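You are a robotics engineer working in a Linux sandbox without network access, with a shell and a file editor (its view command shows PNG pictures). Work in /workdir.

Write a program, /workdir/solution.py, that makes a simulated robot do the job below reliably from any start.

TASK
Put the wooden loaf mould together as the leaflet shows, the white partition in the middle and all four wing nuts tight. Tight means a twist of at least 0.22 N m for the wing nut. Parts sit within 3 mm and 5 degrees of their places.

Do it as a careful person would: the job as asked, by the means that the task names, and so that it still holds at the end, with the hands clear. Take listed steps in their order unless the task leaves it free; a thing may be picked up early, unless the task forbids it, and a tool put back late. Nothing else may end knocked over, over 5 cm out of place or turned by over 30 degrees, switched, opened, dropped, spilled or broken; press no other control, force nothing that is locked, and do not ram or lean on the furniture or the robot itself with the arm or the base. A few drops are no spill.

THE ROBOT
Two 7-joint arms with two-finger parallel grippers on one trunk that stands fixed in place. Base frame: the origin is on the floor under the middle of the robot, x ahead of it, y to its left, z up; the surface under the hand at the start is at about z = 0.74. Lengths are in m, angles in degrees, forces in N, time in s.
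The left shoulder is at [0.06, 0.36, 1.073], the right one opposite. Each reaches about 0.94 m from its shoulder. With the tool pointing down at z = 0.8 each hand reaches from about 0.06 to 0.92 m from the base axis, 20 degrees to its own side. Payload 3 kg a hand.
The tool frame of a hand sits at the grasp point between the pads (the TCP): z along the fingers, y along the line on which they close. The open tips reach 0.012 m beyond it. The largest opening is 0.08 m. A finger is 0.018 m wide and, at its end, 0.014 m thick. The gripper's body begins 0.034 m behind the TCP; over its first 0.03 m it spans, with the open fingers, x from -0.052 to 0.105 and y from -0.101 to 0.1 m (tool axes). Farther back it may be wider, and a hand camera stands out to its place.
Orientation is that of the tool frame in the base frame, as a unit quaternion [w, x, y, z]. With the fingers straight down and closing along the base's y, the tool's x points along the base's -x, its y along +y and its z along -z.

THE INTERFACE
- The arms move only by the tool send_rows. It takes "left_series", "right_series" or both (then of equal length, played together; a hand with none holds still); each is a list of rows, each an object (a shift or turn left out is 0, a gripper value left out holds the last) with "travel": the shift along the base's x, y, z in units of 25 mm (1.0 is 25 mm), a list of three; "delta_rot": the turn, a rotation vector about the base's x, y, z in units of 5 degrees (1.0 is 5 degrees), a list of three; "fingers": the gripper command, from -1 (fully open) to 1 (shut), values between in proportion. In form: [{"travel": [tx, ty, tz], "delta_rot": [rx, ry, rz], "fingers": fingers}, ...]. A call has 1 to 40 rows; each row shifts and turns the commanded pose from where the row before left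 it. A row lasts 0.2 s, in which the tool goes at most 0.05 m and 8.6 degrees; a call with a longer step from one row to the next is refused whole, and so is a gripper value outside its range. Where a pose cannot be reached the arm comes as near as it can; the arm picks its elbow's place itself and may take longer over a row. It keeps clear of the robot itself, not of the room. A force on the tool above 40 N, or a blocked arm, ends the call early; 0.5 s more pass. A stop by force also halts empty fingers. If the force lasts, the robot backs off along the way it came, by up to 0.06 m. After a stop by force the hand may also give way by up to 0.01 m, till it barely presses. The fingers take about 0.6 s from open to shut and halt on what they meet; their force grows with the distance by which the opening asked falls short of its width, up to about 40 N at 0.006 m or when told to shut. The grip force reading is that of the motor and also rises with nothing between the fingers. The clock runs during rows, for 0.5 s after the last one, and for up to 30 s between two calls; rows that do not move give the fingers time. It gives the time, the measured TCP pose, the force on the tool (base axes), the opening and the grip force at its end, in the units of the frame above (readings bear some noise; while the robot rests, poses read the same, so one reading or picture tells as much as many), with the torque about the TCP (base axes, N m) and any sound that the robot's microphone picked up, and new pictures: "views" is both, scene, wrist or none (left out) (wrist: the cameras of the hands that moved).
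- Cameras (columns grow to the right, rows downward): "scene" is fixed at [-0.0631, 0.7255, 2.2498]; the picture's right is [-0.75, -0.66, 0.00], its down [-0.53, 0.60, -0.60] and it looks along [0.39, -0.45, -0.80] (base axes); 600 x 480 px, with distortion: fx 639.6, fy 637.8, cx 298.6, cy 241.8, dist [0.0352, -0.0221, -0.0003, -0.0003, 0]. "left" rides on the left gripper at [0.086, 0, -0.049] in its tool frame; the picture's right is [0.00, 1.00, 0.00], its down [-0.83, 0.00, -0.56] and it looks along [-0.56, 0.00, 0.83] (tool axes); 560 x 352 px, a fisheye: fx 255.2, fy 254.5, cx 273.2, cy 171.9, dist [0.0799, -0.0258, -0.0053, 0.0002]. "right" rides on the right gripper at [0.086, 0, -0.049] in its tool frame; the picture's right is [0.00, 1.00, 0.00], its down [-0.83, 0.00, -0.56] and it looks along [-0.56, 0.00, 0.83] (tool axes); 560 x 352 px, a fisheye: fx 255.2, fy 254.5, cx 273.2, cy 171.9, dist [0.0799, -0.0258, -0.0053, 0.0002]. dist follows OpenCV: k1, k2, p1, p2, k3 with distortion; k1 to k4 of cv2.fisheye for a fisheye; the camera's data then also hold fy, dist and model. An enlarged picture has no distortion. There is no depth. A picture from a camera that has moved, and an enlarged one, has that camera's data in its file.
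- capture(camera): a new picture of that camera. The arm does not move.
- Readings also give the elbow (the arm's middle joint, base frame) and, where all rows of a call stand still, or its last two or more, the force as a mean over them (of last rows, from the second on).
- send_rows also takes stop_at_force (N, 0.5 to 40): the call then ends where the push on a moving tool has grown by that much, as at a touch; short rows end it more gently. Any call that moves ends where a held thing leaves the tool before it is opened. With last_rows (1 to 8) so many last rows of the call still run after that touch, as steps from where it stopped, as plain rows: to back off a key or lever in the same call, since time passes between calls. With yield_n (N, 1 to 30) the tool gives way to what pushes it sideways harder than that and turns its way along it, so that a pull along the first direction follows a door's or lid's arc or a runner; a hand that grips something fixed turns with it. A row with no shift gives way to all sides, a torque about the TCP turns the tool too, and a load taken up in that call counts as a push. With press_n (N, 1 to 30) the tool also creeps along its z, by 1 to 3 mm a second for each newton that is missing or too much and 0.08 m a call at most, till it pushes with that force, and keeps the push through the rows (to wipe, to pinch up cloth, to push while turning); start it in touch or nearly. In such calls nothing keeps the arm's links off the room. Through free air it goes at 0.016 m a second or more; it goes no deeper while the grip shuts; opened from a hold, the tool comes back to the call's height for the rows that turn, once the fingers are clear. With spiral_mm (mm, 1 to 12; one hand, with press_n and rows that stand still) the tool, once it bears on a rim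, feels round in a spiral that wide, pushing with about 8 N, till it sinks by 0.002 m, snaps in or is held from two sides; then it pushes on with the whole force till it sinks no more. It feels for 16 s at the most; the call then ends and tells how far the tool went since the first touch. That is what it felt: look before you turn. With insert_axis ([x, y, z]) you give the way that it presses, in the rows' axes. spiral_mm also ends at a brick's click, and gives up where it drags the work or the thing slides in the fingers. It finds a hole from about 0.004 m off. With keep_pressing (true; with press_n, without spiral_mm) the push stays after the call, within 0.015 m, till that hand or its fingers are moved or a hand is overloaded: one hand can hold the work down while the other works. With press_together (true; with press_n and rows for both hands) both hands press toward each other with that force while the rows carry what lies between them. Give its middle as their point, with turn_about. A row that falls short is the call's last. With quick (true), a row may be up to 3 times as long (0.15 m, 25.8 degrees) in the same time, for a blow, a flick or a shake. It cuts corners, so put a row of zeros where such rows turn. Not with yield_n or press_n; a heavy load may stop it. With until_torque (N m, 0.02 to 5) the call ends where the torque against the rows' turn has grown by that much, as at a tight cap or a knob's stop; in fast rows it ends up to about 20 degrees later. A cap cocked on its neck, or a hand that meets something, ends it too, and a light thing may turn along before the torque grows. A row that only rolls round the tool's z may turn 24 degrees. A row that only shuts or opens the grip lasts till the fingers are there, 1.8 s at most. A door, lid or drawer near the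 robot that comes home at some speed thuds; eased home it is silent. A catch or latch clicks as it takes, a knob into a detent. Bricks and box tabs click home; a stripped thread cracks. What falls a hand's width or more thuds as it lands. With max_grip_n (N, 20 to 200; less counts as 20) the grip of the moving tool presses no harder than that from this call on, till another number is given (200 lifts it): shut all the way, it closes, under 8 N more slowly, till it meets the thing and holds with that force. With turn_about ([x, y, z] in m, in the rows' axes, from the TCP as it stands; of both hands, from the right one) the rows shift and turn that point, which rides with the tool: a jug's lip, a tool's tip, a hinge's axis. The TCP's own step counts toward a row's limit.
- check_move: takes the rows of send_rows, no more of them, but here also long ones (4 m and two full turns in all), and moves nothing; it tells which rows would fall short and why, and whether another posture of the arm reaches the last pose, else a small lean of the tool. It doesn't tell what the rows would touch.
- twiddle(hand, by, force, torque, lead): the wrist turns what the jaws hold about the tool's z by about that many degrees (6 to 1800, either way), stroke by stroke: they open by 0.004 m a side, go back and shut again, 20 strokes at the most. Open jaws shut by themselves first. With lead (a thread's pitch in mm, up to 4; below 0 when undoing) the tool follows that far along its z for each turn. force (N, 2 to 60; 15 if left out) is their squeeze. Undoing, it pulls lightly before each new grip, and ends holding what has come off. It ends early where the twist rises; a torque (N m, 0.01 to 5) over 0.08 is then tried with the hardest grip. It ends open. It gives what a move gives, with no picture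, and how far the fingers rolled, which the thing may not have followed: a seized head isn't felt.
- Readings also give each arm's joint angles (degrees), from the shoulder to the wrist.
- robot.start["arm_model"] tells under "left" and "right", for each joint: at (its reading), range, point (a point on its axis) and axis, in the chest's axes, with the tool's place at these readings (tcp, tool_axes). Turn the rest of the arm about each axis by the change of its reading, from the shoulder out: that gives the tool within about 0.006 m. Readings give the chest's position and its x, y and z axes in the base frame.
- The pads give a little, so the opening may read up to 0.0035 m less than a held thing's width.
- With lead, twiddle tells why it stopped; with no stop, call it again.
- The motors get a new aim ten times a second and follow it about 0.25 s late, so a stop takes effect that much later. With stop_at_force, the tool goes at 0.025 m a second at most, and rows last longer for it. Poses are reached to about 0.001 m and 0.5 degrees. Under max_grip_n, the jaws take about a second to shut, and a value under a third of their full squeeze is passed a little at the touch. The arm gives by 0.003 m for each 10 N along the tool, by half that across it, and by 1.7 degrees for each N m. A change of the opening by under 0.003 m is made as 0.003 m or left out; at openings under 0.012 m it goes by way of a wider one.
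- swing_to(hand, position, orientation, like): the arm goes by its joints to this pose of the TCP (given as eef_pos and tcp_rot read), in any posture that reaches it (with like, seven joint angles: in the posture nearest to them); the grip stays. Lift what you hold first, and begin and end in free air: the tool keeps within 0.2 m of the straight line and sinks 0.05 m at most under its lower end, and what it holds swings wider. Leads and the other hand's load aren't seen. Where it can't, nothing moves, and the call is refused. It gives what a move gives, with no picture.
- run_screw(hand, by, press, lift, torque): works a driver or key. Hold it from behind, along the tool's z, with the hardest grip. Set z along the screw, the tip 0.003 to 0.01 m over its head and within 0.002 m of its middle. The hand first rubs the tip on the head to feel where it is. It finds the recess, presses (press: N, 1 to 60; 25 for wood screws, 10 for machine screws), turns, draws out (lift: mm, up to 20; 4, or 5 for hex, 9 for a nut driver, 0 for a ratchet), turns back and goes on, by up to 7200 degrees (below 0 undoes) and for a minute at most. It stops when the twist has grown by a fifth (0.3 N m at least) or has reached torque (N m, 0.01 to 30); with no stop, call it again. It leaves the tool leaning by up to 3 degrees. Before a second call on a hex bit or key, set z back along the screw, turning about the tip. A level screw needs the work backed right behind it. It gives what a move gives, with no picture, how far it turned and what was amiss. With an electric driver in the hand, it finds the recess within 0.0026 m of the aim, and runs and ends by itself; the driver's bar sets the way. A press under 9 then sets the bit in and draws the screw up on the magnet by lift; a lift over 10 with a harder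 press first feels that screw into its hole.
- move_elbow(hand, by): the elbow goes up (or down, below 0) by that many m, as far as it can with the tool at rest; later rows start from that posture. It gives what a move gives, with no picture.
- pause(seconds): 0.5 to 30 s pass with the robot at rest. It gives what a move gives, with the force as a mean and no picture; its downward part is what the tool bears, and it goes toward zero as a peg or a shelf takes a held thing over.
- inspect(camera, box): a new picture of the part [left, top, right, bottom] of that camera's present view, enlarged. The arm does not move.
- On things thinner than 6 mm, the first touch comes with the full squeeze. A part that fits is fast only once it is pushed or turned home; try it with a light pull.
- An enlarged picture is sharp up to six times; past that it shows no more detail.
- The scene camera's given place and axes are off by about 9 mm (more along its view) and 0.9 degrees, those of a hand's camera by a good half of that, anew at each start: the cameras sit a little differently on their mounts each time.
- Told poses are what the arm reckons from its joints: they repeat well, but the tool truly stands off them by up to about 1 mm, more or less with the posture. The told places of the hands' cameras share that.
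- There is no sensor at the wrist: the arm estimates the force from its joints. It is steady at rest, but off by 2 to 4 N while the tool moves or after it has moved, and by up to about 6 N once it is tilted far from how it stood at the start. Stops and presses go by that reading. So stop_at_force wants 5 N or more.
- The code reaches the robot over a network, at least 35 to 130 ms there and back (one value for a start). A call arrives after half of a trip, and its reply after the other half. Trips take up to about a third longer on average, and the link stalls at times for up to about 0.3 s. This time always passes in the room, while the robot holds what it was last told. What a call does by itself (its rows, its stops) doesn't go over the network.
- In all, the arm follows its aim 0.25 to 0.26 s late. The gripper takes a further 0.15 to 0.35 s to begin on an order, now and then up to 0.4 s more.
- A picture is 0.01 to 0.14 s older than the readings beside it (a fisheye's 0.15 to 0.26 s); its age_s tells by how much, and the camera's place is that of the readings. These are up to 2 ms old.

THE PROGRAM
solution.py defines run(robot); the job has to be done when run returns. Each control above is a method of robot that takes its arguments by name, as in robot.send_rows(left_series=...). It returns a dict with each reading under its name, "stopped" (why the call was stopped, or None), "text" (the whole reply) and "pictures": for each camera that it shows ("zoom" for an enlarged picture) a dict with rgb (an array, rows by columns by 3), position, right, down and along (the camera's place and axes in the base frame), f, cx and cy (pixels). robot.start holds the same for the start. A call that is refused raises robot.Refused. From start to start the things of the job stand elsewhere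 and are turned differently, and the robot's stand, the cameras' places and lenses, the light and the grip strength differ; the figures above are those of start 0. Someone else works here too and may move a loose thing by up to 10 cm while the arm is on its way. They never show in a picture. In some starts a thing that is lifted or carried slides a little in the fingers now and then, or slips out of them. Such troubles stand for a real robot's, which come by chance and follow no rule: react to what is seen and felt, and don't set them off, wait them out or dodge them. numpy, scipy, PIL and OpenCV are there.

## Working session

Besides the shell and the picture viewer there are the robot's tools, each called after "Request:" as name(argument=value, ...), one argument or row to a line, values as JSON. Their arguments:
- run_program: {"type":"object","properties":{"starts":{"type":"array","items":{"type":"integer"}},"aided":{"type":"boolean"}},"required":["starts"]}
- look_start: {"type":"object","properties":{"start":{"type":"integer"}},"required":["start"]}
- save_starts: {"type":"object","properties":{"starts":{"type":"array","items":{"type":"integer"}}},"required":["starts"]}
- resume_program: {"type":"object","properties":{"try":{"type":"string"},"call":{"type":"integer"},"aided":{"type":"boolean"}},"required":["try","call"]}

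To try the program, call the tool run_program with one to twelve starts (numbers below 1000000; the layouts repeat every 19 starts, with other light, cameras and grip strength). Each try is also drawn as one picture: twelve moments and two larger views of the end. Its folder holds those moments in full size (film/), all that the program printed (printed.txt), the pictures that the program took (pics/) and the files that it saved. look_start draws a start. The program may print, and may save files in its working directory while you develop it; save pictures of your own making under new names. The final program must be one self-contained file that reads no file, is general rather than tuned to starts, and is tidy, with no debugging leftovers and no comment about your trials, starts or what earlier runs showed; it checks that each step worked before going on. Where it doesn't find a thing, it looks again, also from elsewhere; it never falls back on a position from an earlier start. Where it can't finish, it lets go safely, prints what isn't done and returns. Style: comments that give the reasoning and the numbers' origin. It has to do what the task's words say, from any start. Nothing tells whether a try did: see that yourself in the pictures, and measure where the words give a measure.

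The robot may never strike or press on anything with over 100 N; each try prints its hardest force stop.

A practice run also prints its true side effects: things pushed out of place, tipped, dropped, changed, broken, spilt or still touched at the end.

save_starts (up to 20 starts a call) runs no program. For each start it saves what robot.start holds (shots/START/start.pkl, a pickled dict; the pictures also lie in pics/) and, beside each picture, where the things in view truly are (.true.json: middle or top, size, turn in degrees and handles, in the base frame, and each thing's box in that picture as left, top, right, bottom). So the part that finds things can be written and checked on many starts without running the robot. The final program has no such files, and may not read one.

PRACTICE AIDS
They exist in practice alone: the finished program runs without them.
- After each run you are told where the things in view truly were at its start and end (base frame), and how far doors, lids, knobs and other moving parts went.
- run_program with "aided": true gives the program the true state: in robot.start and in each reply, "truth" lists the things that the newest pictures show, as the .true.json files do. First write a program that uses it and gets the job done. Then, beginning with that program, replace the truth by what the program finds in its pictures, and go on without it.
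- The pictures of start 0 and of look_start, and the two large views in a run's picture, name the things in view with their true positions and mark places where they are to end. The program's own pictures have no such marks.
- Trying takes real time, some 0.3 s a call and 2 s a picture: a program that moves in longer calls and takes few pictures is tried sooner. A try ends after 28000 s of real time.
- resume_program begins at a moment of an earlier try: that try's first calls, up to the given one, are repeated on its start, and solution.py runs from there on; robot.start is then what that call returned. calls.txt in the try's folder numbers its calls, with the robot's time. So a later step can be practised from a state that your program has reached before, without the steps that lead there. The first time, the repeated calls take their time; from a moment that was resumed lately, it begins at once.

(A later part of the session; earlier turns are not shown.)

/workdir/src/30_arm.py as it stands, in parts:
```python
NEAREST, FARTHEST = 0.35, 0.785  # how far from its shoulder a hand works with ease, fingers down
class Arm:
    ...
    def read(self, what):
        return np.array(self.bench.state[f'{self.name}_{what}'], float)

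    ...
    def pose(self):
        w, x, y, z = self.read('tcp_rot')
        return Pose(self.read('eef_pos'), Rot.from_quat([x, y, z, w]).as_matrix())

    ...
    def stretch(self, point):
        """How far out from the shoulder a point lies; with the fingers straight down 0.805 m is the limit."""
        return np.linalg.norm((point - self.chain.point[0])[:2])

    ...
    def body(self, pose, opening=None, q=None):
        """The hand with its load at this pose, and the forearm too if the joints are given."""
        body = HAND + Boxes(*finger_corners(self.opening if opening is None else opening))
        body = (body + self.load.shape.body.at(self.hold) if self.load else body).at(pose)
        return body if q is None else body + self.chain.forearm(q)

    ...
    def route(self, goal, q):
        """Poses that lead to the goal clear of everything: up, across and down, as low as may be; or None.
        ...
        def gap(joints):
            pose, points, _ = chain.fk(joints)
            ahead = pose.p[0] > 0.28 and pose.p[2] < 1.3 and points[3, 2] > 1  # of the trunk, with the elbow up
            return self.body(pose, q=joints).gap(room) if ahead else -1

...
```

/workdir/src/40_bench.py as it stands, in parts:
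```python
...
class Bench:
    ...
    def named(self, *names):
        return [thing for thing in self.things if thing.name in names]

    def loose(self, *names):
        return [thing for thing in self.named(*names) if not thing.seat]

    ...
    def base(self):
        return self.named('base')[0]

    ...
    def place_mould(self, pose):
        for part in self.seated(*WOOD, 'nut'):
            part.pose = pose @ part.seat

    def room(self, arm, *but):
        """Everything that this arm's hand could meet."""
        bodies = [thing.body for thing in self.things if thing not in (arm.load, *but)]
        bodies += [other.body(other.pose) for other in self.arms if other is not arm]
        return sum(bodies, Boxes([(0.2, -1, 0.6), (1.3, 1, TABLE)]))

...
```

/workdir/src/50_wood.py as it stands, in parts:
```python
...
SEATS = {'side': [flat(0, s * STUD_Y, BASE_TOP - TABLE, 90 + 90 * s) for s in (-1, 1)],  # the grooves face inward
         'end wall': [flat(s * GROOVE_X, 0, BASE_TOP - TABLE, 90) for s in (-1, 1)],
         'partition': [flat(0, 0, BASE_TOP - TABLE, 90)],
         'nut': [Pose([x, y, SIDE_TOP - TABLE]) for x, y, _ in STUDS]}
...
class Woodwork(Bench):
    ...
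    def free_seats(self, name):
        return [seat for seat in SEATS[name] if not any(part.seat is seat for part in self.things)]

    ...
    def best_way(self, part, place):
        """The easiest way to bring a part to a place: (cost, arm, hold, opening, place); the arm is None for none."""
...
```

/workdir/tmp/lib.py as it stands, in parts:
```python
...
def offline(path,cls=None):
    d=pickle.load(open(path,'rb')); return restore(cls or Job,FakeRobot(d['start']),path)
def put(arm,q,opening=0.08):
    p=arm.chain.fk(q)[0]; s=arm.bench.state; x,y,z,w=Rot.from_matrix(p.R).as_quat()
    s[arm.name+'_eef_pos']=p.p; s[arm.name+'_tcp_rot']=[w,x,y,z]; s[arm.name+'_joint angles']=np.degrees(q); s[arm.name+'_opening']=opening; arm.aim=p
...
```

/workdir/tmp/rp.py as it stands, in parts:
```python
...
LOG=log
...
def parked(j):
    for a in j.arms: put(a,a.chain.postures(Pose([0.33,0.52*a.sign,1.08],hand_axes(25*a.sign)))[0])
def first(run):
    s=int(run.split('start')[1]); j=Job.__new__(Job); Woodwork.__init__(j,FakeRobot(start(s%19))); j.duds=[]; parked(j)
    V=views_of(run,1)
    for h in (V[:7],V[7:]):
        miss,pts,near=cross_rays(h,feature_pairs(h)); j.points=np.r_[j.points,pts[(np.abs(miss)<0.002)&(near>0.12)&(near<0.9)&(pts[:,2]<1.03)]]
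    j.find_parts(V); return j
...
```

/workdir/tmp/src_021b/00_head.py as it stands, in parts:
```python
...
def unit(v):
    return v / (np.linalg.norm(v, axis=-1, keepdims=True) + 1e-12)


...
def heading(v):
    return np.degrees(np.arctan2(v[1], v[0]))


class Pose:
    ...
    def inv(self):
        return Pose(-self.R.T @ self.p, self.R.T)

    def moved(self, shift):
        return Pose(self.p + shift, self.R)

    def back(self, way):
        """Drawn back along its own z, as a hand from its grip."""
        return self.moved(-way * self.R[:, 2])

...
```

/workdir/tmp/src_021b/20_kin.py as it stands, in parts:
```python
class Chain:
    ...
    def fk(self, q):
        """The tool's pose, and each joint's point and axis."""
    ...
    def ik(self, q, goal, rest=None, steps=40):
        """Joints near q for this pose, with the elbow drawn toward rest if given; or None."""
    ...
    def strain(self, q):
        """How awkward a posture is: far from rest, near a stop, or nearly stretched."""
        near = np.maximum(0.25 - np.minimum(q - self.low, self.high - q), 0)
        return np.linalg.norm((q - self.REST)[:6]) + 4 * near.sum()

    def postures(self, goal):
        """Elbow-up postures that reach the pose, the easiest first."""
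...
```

```bash
cd /workdir; cat src/70_screw.py; cat tmp/lib.py tmp/rp.py tmp/resume.py tmp/fl.sh; ls runs
```

```text
TIGHT = 0.3      # N m that the twist has to read; 0.22 is asked, and the mean of the readings is good to 0.05
FREE_RUN = 1500  # degrees that a nut surely runs free: it starts 5.5 mm above its seat, and the pitch is 1 mm
FORK_HEIGHT = SIDE_TOP + 0.017  # the TCP's, with the fingertips 4.5 mm above the side


class Job(Nutwork):
    """Screwing the nuts on, and the job as a whole."""
    def touch(self, arm):
        """Lower the held nut till it bears, and leave it pressing with about 3 N; gives the hand's height.

        The force reading may jump in free air, so a touch counts only once it repeats.
        """
        height = 0
        for _ in range(4):
            stopped = arm.shift(-0.015 * Z, step=0.0015, stop_at_force=8, still=0)
            st(arm, 'touch', stopped and stopped[:20])
            was, height = height, arm.pose.p[2]
            if abs(was - height) < 0.001:
                break
        arm.shift(-0.001 * Z)
        st(arm, 'pressed')
        return arm.pose.p[2]

    def find_stud(self, view, guess, others):
        """The place of a stud's top at the guess's height, or None."""
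        fits = [fit(STUD, Pose(guess + [x, y, 0]), [view], (0.0015, 0.0008, 0.0004),
                    (0.002, 0.002, 0.0001, 0.01, 0.01, 0.01), others)
                for x, y in product(np.arange(-2, 3) * 0.0025, repeat=2)]
        pose, support, count = max(fits, key=lambda f: f[1] * min(f[2], 20))
        log('   stud', (pose.p - guess) * 1000, support, count, sorted([round(f[1], 2) for f in fits if np.linalg.norm(f[0].p - pose.p) > 0.001])[-2:])
        keep('stud', view, STUD, pose)
        return pose.p if support > 0.3 else None

    def onto_stud(self, arm, seat):
        """Set the held nut onto its stud; False if it has to be gripped anew.

        It is first stood on the side, behind the stud. That levels it, tells the hand's height with the nut
        on the wood, and shows nut and stud on one plane, where a single picture gives the way between them.
        """
        for _ in range(3):
            endward = unit(seat.p * X)
            beside = seat.moved(-0.026 * endward)
            yaws = heading(self.base.pose.R @ -endward) + np.array([0, 25, -25, 45, -45])
            if not self.stand_over(arm, (self.base.pose @ beside).p + arm.hold.p[2] * Z, 0.035, 215, yaws):
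                raise Trouble('the hand has no room to turn at a stud')
            self.refit_mould([arm.look()], arm)
            arm.line(Pose((self.base.pose @ beside).p - arm.aim.R @ arm.hold.p + 0.008 * Z, arm.aim.R), step=0.012)
            on_wood = self.touch(arm)
            arm.rest()
            view = arm.zoom(cube((self.base.pose @ seat.toward(beside, 0.6)).p + 0.008 * Z, 0.024))
            clear = self.check_nut_hold(arm, view)
            nut, hand = arm.pose @ arm.hold, arm.pose
            top = self.find_stud(view, np.r_[(self.base.pose @ seat).p[:2], nut.p[2] + STUD_TOP - SIDE_TOP], [(NUT, nut)])
            arm.shift(0.015 * Z, step=0.008, still=0)
            # Off the hand's axis or aslant, the nut would bind as the hand rolls.
            if not clear or tilt(nut) > 5 or np.linalg.norm(arm.hold.p[:2]) > 0.0025:
                break
            if top is not None:
                over = hand.moved((top - nut.p) * [1, 1, 0] + 0.013 * Z)
                arm.line(over, step=0.012)
                arm.aim = arm.aim.toward(arm.pose, 0.4)
                arm.line(over)
                log('   over err', (arm.pose.p - over.p) * 1000)
                # The stud stands 9 mm above the wood, and its end goes 3.5 mm into a nut that is centred.
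                arm.load.seat = seat  # should it slip now, the stud is the first place to look for it
                height = self.touch(arm) - on_wood
                log('   height %.1f' % (height * 1000))
                if 0.002 < height < 0.0073:
                    return True
                arm.shift(0.012 * Z, step=0.006, still=0)
                arm.load.seat = None
        arm.shift(0.03 * Z)
        return False

    def screw_on(self, arm, nut, seat):
        """Take an upright nut by its tips, set it onto a stud and give it its first half turn, if the wrist has room."""
        room = self.room(arm, nut).widened(0.0015)
        nut.pose = self.settled(flat(*nut.pose(TIPS).mean(0)[:2], nut.pose.p[2], heading(nut.pose.R[:, 0])))
        grips = [(pose, arm.posture(pose, room)) for pose, inset in tip_grips(nut, room, [0]) if inset > 4]
        grips = [(pose, q) for pose, q in grips if q is not None]
        if not grips:
            return self.turn_over(arm, nut, arm)
        if not self.pinch(arm, nut, *min(grips, key=lambda g: arm.chain.strain(g[1]) + 0.1 * abs(g[1][6] - arm.q[6]))):
            return
        if not self.onto_stud(arm, seat):
            return self.set_down(arm, arm)
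        held = arm.pose @ arm.hold
        self.place_mould(self.base.pose.moved((held.p - (self.base.pose @ seat).p) * [1, 1, 0]))
        arm.load, nut.wound = None, min(self.roll_room(arm, arm.aim, arm.q)[1], 180)
        arm.send(arm.roll_rows(nut.wound, 12) + [row()], until_torque=0.5)
        st(arm, 'rolled on %d' % nut.wound, self.state['stopped'])
        self.let_go(arm, NUT_OPENING, 0.025 * Z)

    def twist(self, arm):
        """The torque against the hand's clockwise turn: a mean, since a reading under load is 0.08 N m off."""
        readings = []
        for _ in range(2):
            arm.rest()
            readings.append(arm.read('ft_torque')[2])
        log('      twist', np.array(readings), 'q7 %.0f' % np.degrees(arm.q[6]), arm.read('contact_force'), arm.opening)
        return np.mean(readings)

    def pull_tight(self, arm, most):
        """Turn on in small steps, by at most so many degrees, and open; True if the nut has taken the twist."""
        loaded = 0
        for step in range(int(min(most, 60) / 5)):
            arm.send(arm.roll_rows(5))
            loaded = self.twist(arm)
            if loaded > TIGHT + 0.13 or (step > 4 and loaded < 0.1):  # the reading's zero is up to 0.1 N m off
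                break
        arm.fingers(NUT_OPENING)
        return loaded - self.twist(arm) > TIGHT

    def straddle(self, arm, nut):
        """See that a nut sits on its stud, and bring the fingers down round it; gives the heading of its wings."""
        yaws = heading(-arm.aim.R[:, 0]) + np.arange(0, 360, 90)
        if not self.stand_over(arm, np.r_[nut.pose.p[:2], FORK_HEIGHT], 0.035, 215, yaws):
            raise Trouble('the hand has no room to turn at a stud')
        place = nut.pose.p + max(0.0055 - nut.wound / 360000, 0) * Z
        pose = self.look_round(arm, place + NUT_MIDDLE, [flat(*place, yaw) for yaw in range(0, 180, 20)])
        if not pose or tilt(pose) > 15:
            nut.seat = None
            raise Lost('a nut is not on its stud')
        self.place_mould(self.base.pose.moved((pose(0.008 * Z) - nut.pose.p) * [1, 1, 0]))
        arm.fingers(NUT_OPENING + 0.005)
        over = Pose([*nut.pose.p[:2], arm.aim.p[2]], arm.aim.R)
        if arm.line(over, over.moved((FORK_HEIGHT - over.p[2]) * Z), step=0.005, stop_at_force=10):
            raise Lost('the fingers met something on the way to a stud')
        return heading(pose.R[:, 0])

    def wind(self, arm, nut, wings):
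        """Wind a nut down and tight, by half turns; this ends early if the fingers don't get its boss.

        The fingers shut on the boss, with the wings standing out between them. So the pads' edges drive the
        wings, where a grip on their tips would slip at 0.1 N m.
        """
        for _ in range(18):  # it takes about thirteen
            back, on = self.roll_room(arm, arm.aim, arm.q)
            last = on - np.clip(on - back - 200, 0, 25)  # some room is kept for the last pull
            start = last - 200 + (heading(arm.aim.R[:, 0]) - wings - last + 200) % 180
            arm.send(arm.roll_rows(start) + [row((FORK_HEIGHT - arm.aim.p[2]) * Z), row(opening=0)])
            st(arm, 'grip %d..%d' % (start, last))
            if not 0.0095 < arm.opening < 0.0155:  # the boss tapers from 15 to 12 mm, and the pads give a little
                return
            wings = heading(arm.aim.R[:, 0])
            rows = arm.roll_rows(last - start, 18 if nut.wound + last - start < FREE_RUN else 6)
            stopped = arm.send([row(-0.0005 * Z)] + rows, until_torque=0.3)  # down by half a turn's pitch
            st(arm, 'stroke %d' % nut.wound, stopped and stopped[:60])
            if stopped:
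                nut.tight = self.pull_tight(arm, self.roll_room(arm, arm.aim, arm.q)[1])
            else:
                arm.fingers(NUT_OPENING)
            nut.wound += (wings - heading(arm.aim.R[:, 0]) + 60) % 360 - 60
            if nut.tight:
                return
            wings = heading(arm.aim.R[:, 0]) + (10 if stopped else 0)  # under load the wings lag

    def tighten(self, arm, nut):
        for _ in range(3):
            self.wind(arm, nut, self.straddle(arm, nut))
            self.let_go(arm, NUT_OPENING, 0.035 * Z)
            if nut.tight:
                log('TIGHT', nut.wound / 360, self.state['t'])
                keep('done', arm.zoom(cube(nut.pose(NUT_MIDDLE), 0.025)), NUT, Pose())
                return
        raise Trouble('a nut does not draw tight')

    def handiest(self, point):
        """The arm that works most easily at a point."""
        return min(self.arms, key=lambda arm: effort(arm, point))

    def put_nut(self):
        """Pair the loose nuts with the free studs and the arms, and put on the easiest of them."""
        nuts, seats = self.loose('nut'), self.free_seats('nut')
        if not nuts:
            raise Lost('a nut was not found')

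        def way(nut, seat):
            place, stud = nut.pose.p, (self.base.pose @ seat).p
            handed = effort(self.handiest(place), place) + 1
            return min(((effort(arm, stud) + min(effort(arm, place), handed) + np.linalg.norm(place - stud), arm)
                        for arm in self.arms), key=lambda option: option[0])

        order = min(permutations(seats), key=lambda order: sum(way(*pair)[0] for pair in zip(nuts, order)))
        nut, seat = min(zip(nuts, order), key=lambda pair: (pair[0].support < 0.14, way(*pair)[0]))  # doubtful ones last
        taker = way(nut, seat)[1]
        log('NUT', nut.pose.p, seat.p, taker.name, self.state['t'])
        for _ in range(8):
            arm = taker if effort(taker, nut.pose.p) < 1 else self.handiest(nut.pose.p)
            self.study(arm, nut)
            if arm is taker and tilt(nut.pose) < 10:
                self.screw_on(arm, nut, seat)
            else:
                self.turn_over(arm, nut, taker)
            if nut.seat:
                return self.tighten(taker, nut)
        raise Trouble('a nut does not go onto its stud')

    def free_hands(self):
        """After a step has failed: put down what a hand holds, and lift the hand clear."""
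        for arm in self.arms:
            if arm.load:
                arm.load.seat = None
                arm.shift(max(0.86 - (arm.pose @ arm.hold).p[2], 0) * Z, step=0.015)
                try:
                    self.set_down(arm, arm) if arm.load.name == 'nut' else self.put_aside(arm, arm)
                except (Trouble, self.robot.Refused):
                    if arm.load:  # with no way to a free spot, it is stood on whatever lies beneath it
                        arm.shift((TABLE - arm.aim.p[2]) * Z, step=0.005, stop_at_force=8)
                        arm.load.pose = arm.pose @ arm.hold
            if arm.load or arm.pose.p[2] < 0.9:
                arm.load = None
                room, ways = self.room(arm), [0.06 * Z, -0.06 * arm.aim.R[:, 2]]
                self.let_go(arm, away=max(ways, key=lambda way: arm.body(arm.aim.moved(way)).gap(room)))

    def missing(self):
        """What is still to do, in words."""
        wood = 6 - len(self.seated(*WOOD))
        nuts = 4 - sum(nut.tight for nut in self.seated('nut'))
        return [f'{count} {what}' for count, what in ((wood, 'wooden parts not in place'), (nuts, 'nuts not tight')) if count]

    def carry_on(self):
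        """Look the table over, and do the wooden parts in the leaflet's order or, if they are all in place, the nuts."""
        self.survey()
        if self.loose(*WOOD):
            for part in sorted(self.loose(*WOOD), key=lambda part: -part.pose(MIDDLE)[2]):  # one may lie on another
                self.stand_up(part)
            for name in ('side', 'end wall', 'partition'):
                while self.loose(name):
                    self.put_next(name)
                    if name == 'side':
                        self.draw_near()
            checkpoint(self, 'walls')
            return
        checkpoint(self, 'nuts%d' % self.surveys)
        for nut in self.seated('nut'):
            if not nut.tight:
                self.tighten(self.handiest(nut.pose.p), nut)
        while self.free_seats('nut'):
            self.put_nut()


def effort(arm, point):
    """How hard it is for an arm to work at a point, fingers down; above 1 is out of its easy reach."""
    far = arm.stretch(point)
    return abs(far - 0.55) + 100 * max(far - FARTHEST + 0.01, NEAREST - 0.02 - far, 0)


def run(robot):
    job = Job(robot)
    for _ in range(14):
        try:
            job.free_hands()
            job.carry_on()
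        except (Trouble, robot.Refused) as trouble:
            log(why())
            log(guard(job))
            print(f'{trouble}; looking again')
        if not job.missing():
            break
    try:
        job.free_hands()
        for arm in job.arms:
            job.park(arm)
    except (Trouble, robot.Refused) as trouble:
        print(trouble)
    print('not done: ' + ', '.join(job.missing()) if job.missing() else 'the mould is put together')
import glob,pickle,time,sys
from PIL import Image
for f in sorted(glob.glob('/workdir/src/[0-9]*.py')): exec(compile(open(f).read(),f,'exec'))
def log(*a): print(*[(np.array2string(np.round(x,4),separator=',',suppress_small=True) if isinstance(x,np.ndarray) else ('%.4g'%x if isinstance(x,float) else x)) for x in a])
def save(name,ims,cols,size=None):
    ims=[Image.fromarray(np.clip(i,0,255).astype(np.uint8)).convert('RGB') for i in ims]
    if size: ims=[i.resize((size,int(size*i.height/i.width)),Image.LANCZOS) for i in ims]
    w=max(i.width for i in ims); h=max(i.height for i in ims)
    W=Image.new('RGB',(w*cols,h*((len(ims)+cols-1)//cols)))
    for k,i in enumerate(ims): W.paste(i,((k%cols)*w,(k//cols)*h))
    W.save('/workdir/tmp/'+name+'.png')
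def rect(view,pose,hx,hy,res):
    xs=np.arange(-hx,hx,res)+res/2; ys=np.arange(-hy,hy,res)+res/2
    G=np.stack([*np.meshgrid(xs,-ys),np.zeros((len(ys),len(xs)))],-1)
    uv=view.project(pose(G)).astype(np.float32)
    return cv2.remap(view.rgb,uv[...,0],uv[...,1],cv2.INTER_CUBIC)
STARTS=[0,2,5,6,8,9,10,11,12,14,18]
def load(s):
    d=pickle.load(open(f'/workdir/runs/007_start{s}/survey.pkl','rb'))
    fx=pickle.load(open('/workdir/tmp/fixes.pkl','rb'))[s]
    d['V']={n:[View(p,fx[n]) for p in d[n]] for n in ('left','right')}; d['fix']=fx
    d['nuts']=[(t,[View(p,fx[n]) for p in rec]) for n in ('left','right') for t,rec in d[n+'_nuts']]
    return d
def uv_(r,fix=np.zeros(6)): return View(r[0],fix,r[1],r[2])
def draw(view,shape,pose,k=1,others=(),fingers=True,img=None,col=(0,255,0)):
    if img is None: img=cv2.resize(view.rgb,None,fx=k,fy=k,interpolation=cv2.INTER_CUBIC)
    P,Tn=shape.seen_from(pose.inv()(view.p)); P=pose(P); P=P[in_the_open(view,P,others,fingers)]
    for u in view.project(P): cv2.circle(img,(int(((u[0]+.5)*k-.5)*16),int(((u[1]+.5)*k-.5)*16)),20,col,-1,cv2.LINE_AA,4)
    return img
import json
def truth(s):
    tr=json.load(open(f'/workdir/shots/{s%19}/pics/000_scene.true.json')); return tr if isinstance(tr,list) else tr['things']
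def start(s): return pickle.load(open(f'/workdir/shots/{s}/start.pkl','rb'))
def chains(s):
    st=start(s); return {n:Chain(st['arm_model'][n],np.array(st['chest position'])) for n in ('left','right')}
def things_of(s):
    o=[]
    for name,k,p,R in pickle.load(open('/workdir/tmp/worlds.pkl','rb'))[s]:
        sh=([BASE,SIDE,WALL]+BOARDS)[k] if name!='leaflet' else Shape(1,[k[0][0]-k[1][0],k[0][0]+k[1][0]])
        o.append(Thing(name,sh,Pose(p,R)))
    return o
def st(*a,**k): pass
def keep(*a,**k): pass
exec(open('/workdir/tmp/resume.py').read())
class FakeRobot:
    class Refused(Exception): pass
    def __init__(self,start): self.start=dict(start)
def offline(path,cls=None):
    d=pickle.load(open(path,'rb')); return restore(cls or Job,FakeRobot(d['start']),path)
def put(arm,q,opening=0.08):
    p=arm.chain.fk(q)[0]; s=arm.bench.state; x,y,z,w=Rot.from_matrix(p.R).as_quat()
    s[arm.name+'_eef_pos']=p.p; s[arm.name+'_tcp_rot']=[w,x,y,z]; s[arm.name+'_joint angles']=np.degrees(q); s[arm.name+'_opening']=opening; arm.aim=p
def dump(*a): pass
exec(open('/workdir/tmp/lib.py').read())
LOG=log
def quiet(*a): pass
def views_of(run,n): return [uv_(r,fix) for r,fix in pickle.load(open(f'/workdir/runs/{run}/survey{n}.pkl','rb'))]
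def parked(j):
    for a in j.arms: put(a,a.chain.postures(Pose([0.33,0.52*a.sign,1.08],hand_axes(25*a.sign)))[0])
def first(run):
    s=int(run.split('start')[1]); j=Job.__new__(Job); Woodwork.__init__(j,FakeRobot(start(s%19))); j.duds=[]; parked(j)
    V=views_of(run,1)
    for h in (V[:7],V[7:]):
        miss,pts,near=cross_rays(h,feature_pairs(h)); j.points=np.r_[j.points,pts[(np.abs(miss)<0.002)&(near>0.12)&(near<0.9)&(pts[:,2]<1.03)]]
    j.find_parts(V); return j
def sketch(j,part=None,extra=()):
    img=np.full((375,600,3),255,np.uint8)
    for b,col in [(t.body,(255,0,0) if t is part else (0,0,255) if t.name=='nut' else (0,0,0)) for t in j.things]+[(b,(0,160,0)) for b in extra]:
        for m,h,a in zip(b.middle,b.half,b.axes):
            c=m+cube(0*X,h)@a; uv=np.stack([(0.6-c[:,1])/0.002,(1.0-c[:,0])/0.002],1)
            cv2.polylines(img,[cv2.convexHull(np.int32(uv))],True,col,1)
    return img
class Shim:
    def __init__(self,robot,start): self.__dict__['r']=robot; self.__dict__['start']=start
    def __getattr__(self,n): return getattr(self.r,n)
def restore(cls,robot,path):
    d=pickle.load(open(path,'rb')); kinds=[BASE,SIDE,WALL]+BOARDS+[NUT,LUMP]
    now=robot.start
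    j=cls(Shim(robot,d['start'])); j.state=now; j.points,j.surveys,j.drawn=d['points'],d['surveys'],d['drawn']
    for a,(fix,parked) in zip(j.arms,d['arms']): a.fix,a.parked,a.aim=fix,parked,a.pose
    for name,k,p,R,seat,nut in d['things']:
        t=Nut(p) if name=='nut' else Thing(name,None,None)
        t.shape,t.pose=kinds[k] if isinstance(k,int) else Shape(1,[k[0][0]-k[1][0],k[0][0]+k[1][0]]),Pose(p,R)
        t.seat=None if seat is None else Pose() if seat==0 else SEATS[name][seat-1]
        if nut: t.support,t.wound,t.tight=nut
        j.things.append(t)
    if d.get('handled'):
        n,p,R,j.came_from=d['handled']; j.handled=Thing(n,SIDE if n=='side' else WALL,Pose(p,R))
    return j
#!/bin/bash
# fallen-wood digest
for r in "$@"; do echo "== $r"; sed -n '/DROP\|slipped/,$p' runs/$r/log.txt | grep -E 'DROP|EXC|FALLEN|STAND|SLIDE|stood|on it|slid t|detour|GUARD|Error|truth.*tilt.: [1-9]|^(side|end wall|partition) ' | sed -E "s/'//g; s/name: //; s/centre: //; s/foot_top_z.*//; s/EXC carry_on > //" | cut -c1-170 | awk '!s[$0]++'; done
002_start1
003_start1
004_start4
005_start4
006_start23
006_start4
006_start42
007_start0
007_start10
007_start11
007_start12
007_start13
007_start14
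007_start18
007_start2
007_start5
007_start6
007_start8
007_start9
008_start15
008_start18
008_start8
009_start15
009_start18
009_start8
010_start13
010_start16
010_start17
010_start18
011_start16
011_start17
011_start3
011_start7
012_start0
012_start13
012_start3
012_start7
013_start10
013_start14
013_start4
013_start8
014_start4
015_start10
015_start14
015_start4
015_start8
016_start0
016_start10
016_start18
016_start4
017_start10
018_start10
019_start10
020_start25
020_start29
020_start34
020_start4
021_start44
021_start48
021_start50
021_start61
022_start0
022_start10
022_start12
022_start2
022_start5
022_start8
023_start12
023_start8
024_start18
024_start8
025_start10
025_start12
025_start14
025_start2
025_start5
025_start8
```

```bash
cd /workdir; for r in 025_start10 025_start12; do echo == $r; grep -n -B14 -A3 'DROP' runs/$r/log.txt | grep -v '\[k0\|fallen' | cut -c1-200 | head -60; done; ls runs/025_start12 | head -30
```

```text
== 025_start10
28-   refit [ 1.3847, 0.4831,-0.2451] [ 0.02,-0.01, 0.09] 0.7932 155
30-   push 0.8 t=137.9 [ 0.5718,-0.0469, 0.8092] F [-0.8,-0.1,-0.3] T [ 0.  ,-0.2 , 0.09] op 0.0240 q7 -59 stopped in row 18 (l
31-want 0 0 [0.,0.,0.]
32-side right [0.   ,0.   ,0.053] 0.04 1.513
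33-   travel t 148.8 [0.33,0.52,1.08] top 1.08 off 0.7 0.2 elbow 0.14 sunk 0.04 q7 20
34-   elbow 0.02 q7 4 150.2 (np.float64(0.0009219544457293016), np.float64(0.13432109172501758))
35-   travel t 154.2 [ 0.602 ,-0.287 , 0.8878] top 1.08 off 0.4 0.2 elbow 0.01 sunk 0.00 q7 2
36-   refit [0.4181,0.3361,0.2241] [-0.  ,-0.01,-0.16] 0.7492 92
38-   shut t=161.8 [ 0.6023,-0.286 , 0.7983] F [ 2.4,-1.1, 0.7] T [-0.1 ,-0.07, 0.08] op 0.0240 q7 24 
39-   hold [ 0.3151, 0.0966,-0.1108] [ 0.07,-0.01,-0.09] 0.7907 37 op 0.024 1
41:DROP side [ 0.7381,-0.1256, 0.9231]
42-EXC carry_on > put_next > put_side > travel > line > send: harness drop
43-TROUBLE 1 t 170
44-PRINT harness drop; looking again
--
118-   refit [ 0.287 ,-0.1235,-0.4186] [ 0.01,-0.01, 0.18] 0.6928 135
120-   groove 0.51 37
122-   push 0.5 t=380.0 [0.6245,0.0484,0.8082] F [ 1. ,-1.9, 3.7] T [0.04,0.2 ,0.06] op 0.0096 q7 -140 stopped in row 13 (l
123-partition right [0.   ,0.   ,0.053] 0.026 1.13
124-   travel t 390.4 [0.33,0.52,1.08] top 1.08 off 0.5 0.3 elbow 0.10 sunk 0.02 q7 13
125-   travel t 395.6 [ 0.6089,-0.4376, 0.8882] top 1.08 off 1.0 0.3 elbow 0.15 sunk 0.04 q7 29
126-   refit [-0.5245, 0.8495,-0.104 ] [-0.  ,-0.  , 0.17] 0.8075 48
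128-   shut t=404.4 [ 0.6082,-0.4385, 0.7985] F [0.3,0.6,0.9] T [-0.31,-0.03,-0.2 ] op 0.0096 q7 -140 
129-   hold [ 0.9286, 0.0758,-0.9136] [ 0.12,-0.12,-0.12] 0.6406 56 op 0.0096 1
131:DROP partition [ 0.6825,-0.366 , 1.1621]
132-EXC carry_on > put_next > put_wall > travel > line > send: harness drop
133-TROUBLE 2 t 414
134-PRINT harness drop; looking again
== 025_start12
25-   hold [ 0.3035,-0.0363,-0.1278] [-0.03,-0.28, 0.04] 0.7524 33 op 0.024 1
27-   refit [-0.3689,-0.2365,-0.1787] [-0.01,-0.02, 0.12] 0.6687 151
29-   push 0.5 t=137.3 [0.6031,0.0614,0.8095] F [ 1.4, 0.8,-2.5] T [-0.18, 0.3 , 0.  ] op 0.0240 q7 -56 stopped in row 18 (r
30-want 0 0 [0.,0.,0.]
31-side left [-0.02 , 0.   , 0.053] 0.04 2.118
32-   travel t 148.7 [ 0.33,-0.52, 1.08] top 1.09 off 0.4 0.3 elbow 0.08 sunk 0.02 q7 11
33-   travel t 154.5 [0.6112,0.2826,0.889 ] top 1.08 off 0.6 0.4 elbow 0.13 sunk 0.03 q7 25
34-   refit [ 0.2626,-0.6407, 0.0971] [-0.  , 0.01,-0.01] 0.7462 96
36-   shut t=162.5 [0.6119,0.2821,0.7996] F [0.2,2.1,3.6] T [-0.24, 0.04, 0.01] op 0.0240 q7 -128 
37-   hold [-0.7376, 0.0492, 0.7036] [ 0.03,-0.3 , 0.01] 0.8336 25 op 0.024 1
39:DROP side [0.7468,0.1834,1.1586]
40-EXC carry_on > put_next > put_side > travel > line > send: harness drop
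41-TROUBLE 1 t 172
42-PRINT harness drop; looking again
calls.txt
film
film.png
k001_refit.jpg
k002_hold.jpg
k003_hold.jpg
k004_refit.jpg
k005_refit.jpg
k006_hold.jpg
log.txt
pics
pre2.pkl
pre3.pkl
pre4.pkl
pre5.pkl
pre6.pkl
pre7.pkl
printed.txt
solution.py
survey1.pkl
survey2.pkl
survey3.pkl
survey4.pkl
survey5.pkl
survey6.pkl
survey7.pkl
```

```bash
cd /workdir; cat tmp/t56.py; cat > tmp/t60.py <<'EOF'
exec(open('/workdir/tmp/rp.py').read())
j=first('025_start12'); log=LOG
arm=j.arms[0]
for t in j.things: print(t.name,t.pose.p.round(3),round(heading(t.pose.R[:,0])))
EOF
python3 tmp/t60.py 2>&1 | tail -12; sed -n 14,40p runs/025_start12/log.txt | cut -c1-170 | grep -v '\[k0'
```

```text
exec(open('/workdir/tmp/rp.py').read())
log=quiet
# all wood routes of all layouts: top height of the carry
def sim_world(s):
    j=Job.__new__(Job); Woodwork.__init__(j,FakeRobot(start(s))); j.duds=[]; j.things=things_of(s); j.base.seat=Pose(); parked(j); j.named('partition') or setattr(min(j.named('end wall'),key=lambda t:t.pose.p[1]),'name','partition'); return j
for s in STARTS:
    j=sim_world(s); msg='%d'%s
    for name in ('side','side','end wall','end wall','partition'):
        parked(j)
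        parts, seats = j.loose(name), j.free_seats(name)
        ways = {(part, seat): j.best_way(part, j.base.pose @ seat) for part in parts for seat in seats}
        order = min(permutations(seats), key=lambda order: sum(ways[pair][0] for pair in zip(parts, order)))
        part, seat = min(zip(parts, order), key=lambda pair: ways[pair][0])
        cost, arm, hold, opening, place = ways[part, seat]
        if arm:
            pick=lambda goal: min(arm.chain.postures(goal), key=lambda p: arm.chain.strain(p) + 0.1 * abs(p[6] - arm.q[6]))
            g=(part.pose@hold.inv()); put(arm,arm.chain.ik(pick(g.back(0.09)),g.moved(0.035*Z)),0.02); arm.load,arm.hold=part,hold
            if name=='side':
                outward = j.base.pose.R @ unit(seat.p * Y); over, room = (j.base.pose @ seat @ arm.hold.inv()).moved((0.096) * Z), j.room(arm)
                stands = [over.moved(out * outward + back * over.R[:, 0]) for out in (0.075, -0.15) for back in (0.05, 0)]
                goal=next((pose for pose in stands if arm.stretch(pose.p) < FARTHEST and arm.chain.postures(pose) and arm.body(pose).gap(room) > 0.015), over)
            else: goal=(place @ arm.hold.inv()).moved((HEIGHT + 0.024) * Z + j.base.pose.R[:, 0] * (-0.026 if seat.p[0] > 0 else 0.026))
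            q=pick(goal); R=arm.route(goal,q); top=max(p.p[2] for p in R); msg+=' | %.2f'%top
            if top>1.0: msg+=str(np.degrees(arm.q).round())+str(np.degrees(q).round())
            arm.load=None
        else: msg+=' | none'
        part.seat=seat; j.place_mould(j.base.pose)
    LOG(msg)
leaflet [0.899 0.056 0.839] -99
side [ 0.486 -0.301  0.745] -89
side [0.592 0.279 0.746] 11
partition [ 0.659 -0.31   0.746] 10
end wall [ 0.646 -0.242  0.745] 11
end wall [0.66  0.421 0.746] 9
board [ 0.606 -0.243  0.74 ] 10
board [0.626 0.386 0.74 ] 8
nut [0.728 0.374 0.742] 0
nut [0.468 0.396 0.742] 0
nut [ 0.566 -0.294  0.742] 0
nut [ 0.574 -0.13   0.742] 0
found board [ 0.606 ,-0.2434, 0.74  ] 10.45 0.6752
found board [0.6258,0.3857,0.74  ] 8.155 0.6724
spots [([0.728, 0.374], 0.22), ([0.468, 0.396], 0.21), ([0.566, -0.294], 0.21), ([0.574, -0.13], 0.16), ([0.514, -0.324], 0.14), ([0.514, 0.434], 0.13), ([0.522, 0.364], 
side right [0.   ,0.   ,0.053] 0.04 1.711
   travel t 115.4 [ 0.4855,-0.3014, 0.8883] top 1.09 off 0.5 0.2 elbow 0.00 sunk 0.00 q7 -0
   refit [ 0.5747, 0.2904,-0.0963] [ 0.  , 0.  ,-0.14] 0.7199 92
   shut t=123.4 [ 0.486 ,-0.301 , 0.7985] F [-0.7,-0.2, 0.6] T [-0.02, 0.11, 0.13] op 0.0240 q7 -82 
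   hold [ 0.5274,-0.1098,-0.6777] [-0.08,-0.87,-0.02] 0.779 33 op 0.024 1
   travel t 130 [ 0.5379,-0.0006, 0.906 ] top 0.91 off 0.6 0.4 elbow 0.00 sunk -0.00 q7 -1
   hold [ 0.3035,-0.0363,-0.1278] [-0.03,-0.28, 0.04] 0.7524 33 op 0.024 1
   refit [-0.3689,-0.2365,-0.1787] [-0.01,-0.02, 0.12] 0.6687 151
   push 0.5 t=137.3 [0.6031,0.0614,0.8095] F [ 1.4, 0.8,-2.5] T [-0.18, 0.3 , 0.  ] op 0.0240 q7 -56 stopped in row 18 (r
want 0 0 [0.,0.,0.]
side left [-0.02 , 0.   , 0.053] 0.04 2.118
   travel t 148.7 [ 0.33,-0.52, 1.08] top 1.09 off 0.4 0.3 elbow 0.08 sunk 0.02 q7 11
   travel t 154.5 [0.6112,0.2826,0.889 ] top 1.08 off 0.6 0.4 elbow 0.13 sunk 0.03 q7 25
   refit [ 0.2626,-0.6407, 0.0971] [-0.  , 0.01,-0.01] 0.7462 96
   shut t=162.5 [0.6119,0.2821,0.7996] F [0.2,2.1,3.6] T [-0.24, 0.04, 0.01] op 0.0240 q7 -128 
   hold [-0.7376, 0.0492, 0.7036] [ 0.03,-0.3 , 0.01] 0.8336 25 op 0.024 1
DROP side [0.7468,0.1834,1.1586]
EXC carry_on > put_next > put_side > travel > line > send: harness drop
```

```bash
cd /workdir; cat > tmp/t60.py <<'EOF'
exec(open('/workdir/tmp/rp.py').read())
log=quiet
j=first('025_start12')
arm=j.arms[0]
s0=min(j.named('side'),key=lambda t:t.pose.p[1]); s1=max(j.named('side'),key=lambda t:t.pose.p[1])
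seats=SEATS['side']; seat0=min(seats,key=lambda s:np.linalg.norm((j.base.pose@s).p[:2]-[0.6031,0.0614])); s0.seat=seat0; j.place_mould(j.base.pose)
seat=j.free_seats('side')[0]; part=s1
cost,a,hold,opening,place=j.best_way(part,j.base.pose@seat); LOG(cost,a.name,hold.p)
g=part.pose@hold.inv()
pick=lambda goal: min(arm.chain.postures(goal), key=lambda p: arm.chain.strain(p) + 0.1 * abs(p[6] - arm.q[6]))
q0=pick(g.back(0.09)); LOG(np.degrees(q0).round())
for dq in (0,10,25,35):
    q=q0.copy()
    for k in range(dq):
        # move along self motion so that q7 grows
        tool,points,axes=arm.chain.fk(q); J=np.concatenate([np.cross(axes,tool.p-points).T,0.3*axes.T]); n=np.linalg.svd(J)[2][-1]; q=arm.chain.ik(q+n/n[6]*np.radians(1),g.back(0.09))
    put(arm,arm.chain.ik(q,g.moved(0.035*Z)),0.024); arm.load,arm.hold=part,hold
    outward = j.base.pose.R @ unit(seat.p * Y); over, room = (j.base.pose @ seat @ arm.hold.inv()).moved((0.096) * Z), j.room(arm)
    stands = [over.moved(out * outward + back * over.R[:, 0]) for out in (0.075, -0.15) for back in (0.05, 0)]
    goal=next((pose for pose in stands if arm.stretch(pose.p) < FARTHEST and arm.chain.postures(pose) and arm.body(pose).gap(room) > 0.015), over)
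    qg=pick(goal); R=arm.route(goal,qg)
    LOG(dq,np.degrees(arm.q).round(),np.degrees(qg).round(),len(R),max(p.p[2] for p in R))
    LOG([p.p.round(2).tolist() for p in R[::3]])
EOF
python3 tmp/t60.py 2>&1 | tail -12; grep -n "" runs/025_start12/calls.txt | sed -n 78,100p
```

```text
2.131 left [-0.02 , 0.   , 0.053]
[   5.,  17.,   3., 126.,  -2.,  37.,-160.]
0 [   5.,  24.,   3., 126.,  -3.,  31.,-159.] [ 13., 44.,  4., 78., -3., 59.,-63.] 18 0.9255
[[0.61, 0.28, 0.92], [0.61, 0.28, 0.92], [0.61, 0.28, 0.92], [0.64, 0.27, 0.92], [0.71, 0.21, 0.93], [0.77, 0.16, 0.92]]
10 [ -20.,  27.,  27., 125., -23.,  33.,-145.] [ 13., 44.,  4., 78., -3., 59.,-63.] 18 0.9265
[[0.61, 0.28, 0.92], [0.61, 0.28, 0.92], [0.61, 0.28, 0.92], [0.64, 0.27, 0.92], [0.72, 0.23, 0.92], [0.77, 0.16, 0.92]]
25 [ -44.,  38.,  51., 123., -46.,  41.,-130.] [ 13., 44.,  4., 78., -3., 59.,-63.] 21 0.922
[[0.61, 0.28, 0.92], [0.61, 0.28, 0.92], [0.61, 0.28, 0.92], [0.67, 0.28, 0.92], [0.73, 0.27, 0.91], [0.79, 0.23, 0.9], [0.82, 0.15, 0.92]]
35 [ -55.,  51.,  64., 121., -62.,  52.,-122.] [ 13., 44.,  4., 78., -3., 59.,-63.] 21 0.97
[[0.61, 0.28, 0.97], [0.63, 0.27, 0.94], [0.67, 0.25, 0.9], [0.71, 0.23, 0.9], [0.75, 0.18, 0.94], [0.77, 0.16, 0.97], [0.77, 0.16, 0.97]]
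78:78 131.1 s pause
79:79 131.2 s capture
80:80 132.9 s send_rows
81:81 137.3 s send_rows
82:82 138.6 s send_rows
83:83 139.8 s send_rows
84:84 141.4 s send_rows
85:85 148.7 s send_rows
86:86 154.5 s send_rows
87:87 155.3 s send_rows
88:88 156.4 s pause
89:89 156.5 s capture
90:90 157.8 s send_rows
91:91 159.0 s send_rows
92:92 161.2 s send_rows
93:93 162.5 s send_rows
94:94 164.1 s send_rows
95:95 165.2 s pause
96:96 165.3 s capture
97:97 170.3 s send_rows
98:98 171.5 s pause
99:99 174.6 s swing_to
100:100 176.4 s swing_to
```

```bash
cd /workdir; cat > tmp/t60.py <<'EOF'
exec(open('/workdir/tmp/rp.py').read())
log=quiet
j0=first('025_start12')
j=offline('/workdir/runs/025_start12/pre2.pkl'); parked(j)
for t in j.things: LOG(t.name,t.pose.p.round(3),round(heading(t.pose.R[:,0])),bool(t.seat), t.shape.body.half[0] if t.name=='leaflet' else '')
arm=j.arms[0]
part=j.loose('side')[0]; LOG(part.pose.R); part.pose=max(j0.named('side'),key=lambda t:t.pose.p[1]).pose
seat=j.free_seats('side')[0]
cost,a,hold,opening,place=j.best_way(part,j.base.pose@seat); LOG(cost,a.name,hold.p)
g=part.pose@hold.inv()
pick=lambda goal: min(arm.chain.postures(goal), key=lambda p: arm.chain.strain(p) + 0.1 * abs(p[6] - arm.q[6]))
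q0=pick(g.back(0.09)); LOG(np.degrees(q0).round())
for dq in (0,10,20,25,27,30,35):
    q=q0.copy()
    for k in range(dq):
        tool,points,axes=arm.chain.fk(q); J=np.concatenate([np.cross(axes,tool.p-points).T,0.3*axes.T]); n=np.linalg.svd(J)[2][-1]; q=arm.chain.ik(q+n/n[6]*np.radians(1),g.back(0.09))
    put(arm,arm.chain.ik(q,g.moved(0.035*Z)),0.024); arm.load,arm.hold=part,hold
    outward = j.base.pose.R @ unit(seat.p * Y); over, room = (j.base.pose @ seat @ arm.hold.inv()).moved((0.096) * Z), j.room(arm)
    stands = [over.moved(out * outward + back * over.R[:, 0]) for out in (0.075, -0.15) for back in (0.05, 0)]
    goal=next((pose for pose in stands if arm.stretch(pose.p) < FARTHEST and arm.chain.postures(pose) and arm.body(pose).gap(room) > 0.015), over)
    qg=pick(goal); R=arm.route(goal,qg)
    LOG(dq,np.degrees(arm.q).round(),np.degrees(qg).round(),len(R),max(p.p[2] for p in R))
    LOG([p.p.round(2).tolist() for p in R[::3]])
EOF
python3 tmp/t60.py 2>&1 | tail -32
```

```text
base [0.653,0.07 ,0.739] 100 True 
leaflet [0.899,0.056,0.839] -99 False [0.2228,0.156 ,0.0515]
side [0.602,0.061,0.756] -80 True 
side [0.753,0.192,1.103] 22 False 
partition [ 0.659,-0.31 , 0.746] 10 False 
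end wall [ 0.646,-0.242, 0.745] 11 False 
end wall [0.66 ,0.421,0.746] 9 False 
board [ 0.606,-0.243, 0.74 ] 10 False 
board [0.626,0.386,0.74 ] 8 False 
nut [0.728,0.374,0.742] 0 False 
nut [0.468,0.396,0.742] 0 False 
nut [ 0.566,-0.294, 0.742] 0 False 
nut [ 0.574,-0.13 , 0.742] 0 False 
[[ 0.7954,-0.4286,-0.4285],
 [ 0.3293, 0.8992,-0.2882],
 [ 0.5088, 0.0882, 0.8564]]
2.118 left [-0.02 , 0.   , 0.053]
[   5.,  17.,   3., 126.,  -2.,  37.,-160.]
0 [   5.,  24.,   3., 126.,  -3.,  31.,-159.] [ 13., 44.,  4., 78., -3., 59.,-63.] 18 0.9253
[[0.61, 0.28, 0.92], [0.61, 0.28, 0.92], [0.61, 0.28, 0.92], [0.64, 0.27, 0.92], [0.71, 0.21, 0.93], [0.77, 0.16, 0.92]]
10 [ -20.,  27.,  27., 125., -23.,  33.,-145.] [ 13., 44.,  4., 78., -3., 59.,-63.] 18 0.9264
[[0.61, 0.28, 0.92], [0.61, 0.28, 0.92], [0.61, 0.28, 0.92], [0.64, 0.27, 0.92], [0.72, 0.23, 0.92], [0.77, 0.16, 0.92]]
20 [ -37.,  33.,  44., 124., -39.,  38.,-135.] [ 13., 44.,  4., 78., -3., 59.,-63.] 19 0.9207
[[0.61, 0.28, 0.92], [0.61, 0.28, 0.92], [0.61, 0.28, 0.92], [0.65, 0.27, 0.92], [0.71, 0.24, 0.91], [0.75, 0.19, 0.91], [0.77, 0.16, 0.9]]
25 [ -44.,  38.,  51., 123., -46.,  41.,-130.] [ 13., 44.,  4., 78., -3., 59.,-63.] 21 0.9218
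[[0.61, 0.28, 0.92], [0.61, 0.28, 0.92], [0.61, 0.28, 0.92], [0.67, 0.28, 0.92], [0.73, 0.27, 0.91], [0.78, 0.23, 0.9], [0.81, 0.15, 0.92]]
27 [ -46.,  40.,  54., 122., -49.,  43.,-129.] [ 13., 44.,  4., 78., -3., 59.,-63.] 21 0.92
[[0.61, 0.28, 0.92], [0.61, 0.28, 0.92], [0.61, 0.28, 0.92], [0.66, 0.28, 0.92], [0.73, 0.27, 0.9], [0.78, 0.23, 0.89], [0.81, 0.15, 0.92]]
30 [ -50.,  43.,  58., 122., -54.,  46.,-126.] [ 13., 44.,  4., 78., -3., 59.,-63.] 22 0.97
[[0.61, 0.28, 0.97], [0.61, 0.28, 0.97], [0.61, 0.28, 0.97], [0.64, 0.27, 0.96], [0.68, 0.26, 0.93], [0.72, 0.23, 0.93], [0.76, 0.18, 0.95], [0.77, 0.16, 0.9]]
35 [ -55.,  51.,  64., 121., -62.,  52.,-122.] [ 13., 44.,  4., 78., -3., 59.,-63.] 21 0.97
[[0.61, 0.28, 0.97], [0.63, 0.27, 0.94], [0.67, 0.25, 0.9], [0.71, 0.23, 0.9], [0.75, 0.18, 0.94], [0.77, 0.16, 0.97], [0.77, 0.16, 0.97]]
```

```bash
cd /workdir; cat > solution.py <<'EOF'
def run(robot):
    s=robot.start
    for k in ('left_joint angles','left_eef_pos','left_tcp_rot','left_elbow','right_eef_pos','right_joint angles'): print(k,s[k])
EOF
grep -n "" runs/025_start10/calls.txt | grep -E ' 40[4-9]\.| 41[0-9]\.'
```

```text
238:238 404.4 s send_rows
239:239 405.9 s send_rows
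240:240 407.0 s pause
241:241 407.0 s capture
242:242 412.9 s send_rows
243:243 414.0 s pause
244:244 416.8 s capture
245:245 419.6 s capture
```

Request:
resume_program(
  try="025_start12",
  call=96,
)

```text
start 12: the program ran to its end; ended at 165 s after 0 calls; force stops 0; side effects: lm side0 is still touched; picture: runs/026_start12/film.png
truly, at the start (base frame, m): studded base board middle [0.654, 0.07, 0.786], turned -80.0 degrees; grooved side middle [0.592, 0.279, 0.779], turned 11.0 degrees; end wall middle [0.661, 0.421, 0.779], turned -82.0 degrees; grooved side middle [0.486, -0.301, 0.779], turned -89.0 degrees; end wall middle [0.647, -0.241, 0.779], turned -80.0 degrees; loaf partition middle [0.66, -0.31, 0.779], turned -80.0 degrees; wing nut middle [0.731, 0.37, 0.752], turned 48.0 degrees; wing nut middle [0.469, 0.403, 0.751], turned -161.0 degrees; wing nut middle [0.564, -0.134, 0.749], turned -155.0 degrees; wing nut middle [0.566, -0.291, 0.752], turned 108.0 degrees; right mould parts board middle [0.607, -0.243, 0.749], turned -80.0 degrees; left mould parts board middle [0.626, 0.386, 0.749], turned -82.0 degrees
truly, at the end (base frame, m): studded base board middle [0.654, 0.07, 0.786], turned -80.0 degrees; grooved side middle [0.591, 0.279, 0.814], turned 11.0 degrees; end wall middle [0.661, 0.421, 0.779], turned -82.0 degrees; grooved side middle [0.601, 0.061, 0.79], turned -80.0 degrees; end wall middle [0.647, -0.241, 0.779], turned -80.0 degrees; loaf partition middle [0.66, -0.31, 0.779], turned -80.0 degrees; wing nut middle [0.732, 0.371, 0.752], turned 48.0 degrees; wing nut middle [0.469, 0.403, 0.751], turned -161.0 degrees; wing nut middle [0.564, -0.134, 0.749], turned -155.0 degrees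; wing nut middle [0.566, -0.291, 0.752], turned 108.0 degrees; left mould parts board middle [0.626, 0.386, 0.749], turned -82.0 degrees; loaf mould leaflet middle [0.946, 0.075, 0.873], turned -99.0 degrees
left_joint angles [137.5, -36.6, -130.3, 122.9, -44.9, 40.5, -130.9]
left_eef_pos [0.6117, 0.2826, 0.8345]
left_tcp_rot [-0.002, 0.995, 0.098, 0.003]
left_elbow [0.273, 0.4701, 1.295]
right_eef_pos [0.3299, -0.5196, 1.0798]
right_joint angles [-1.6, -48.6, -25.4, 155.7, -20.1, 71.3, 12.7]
```

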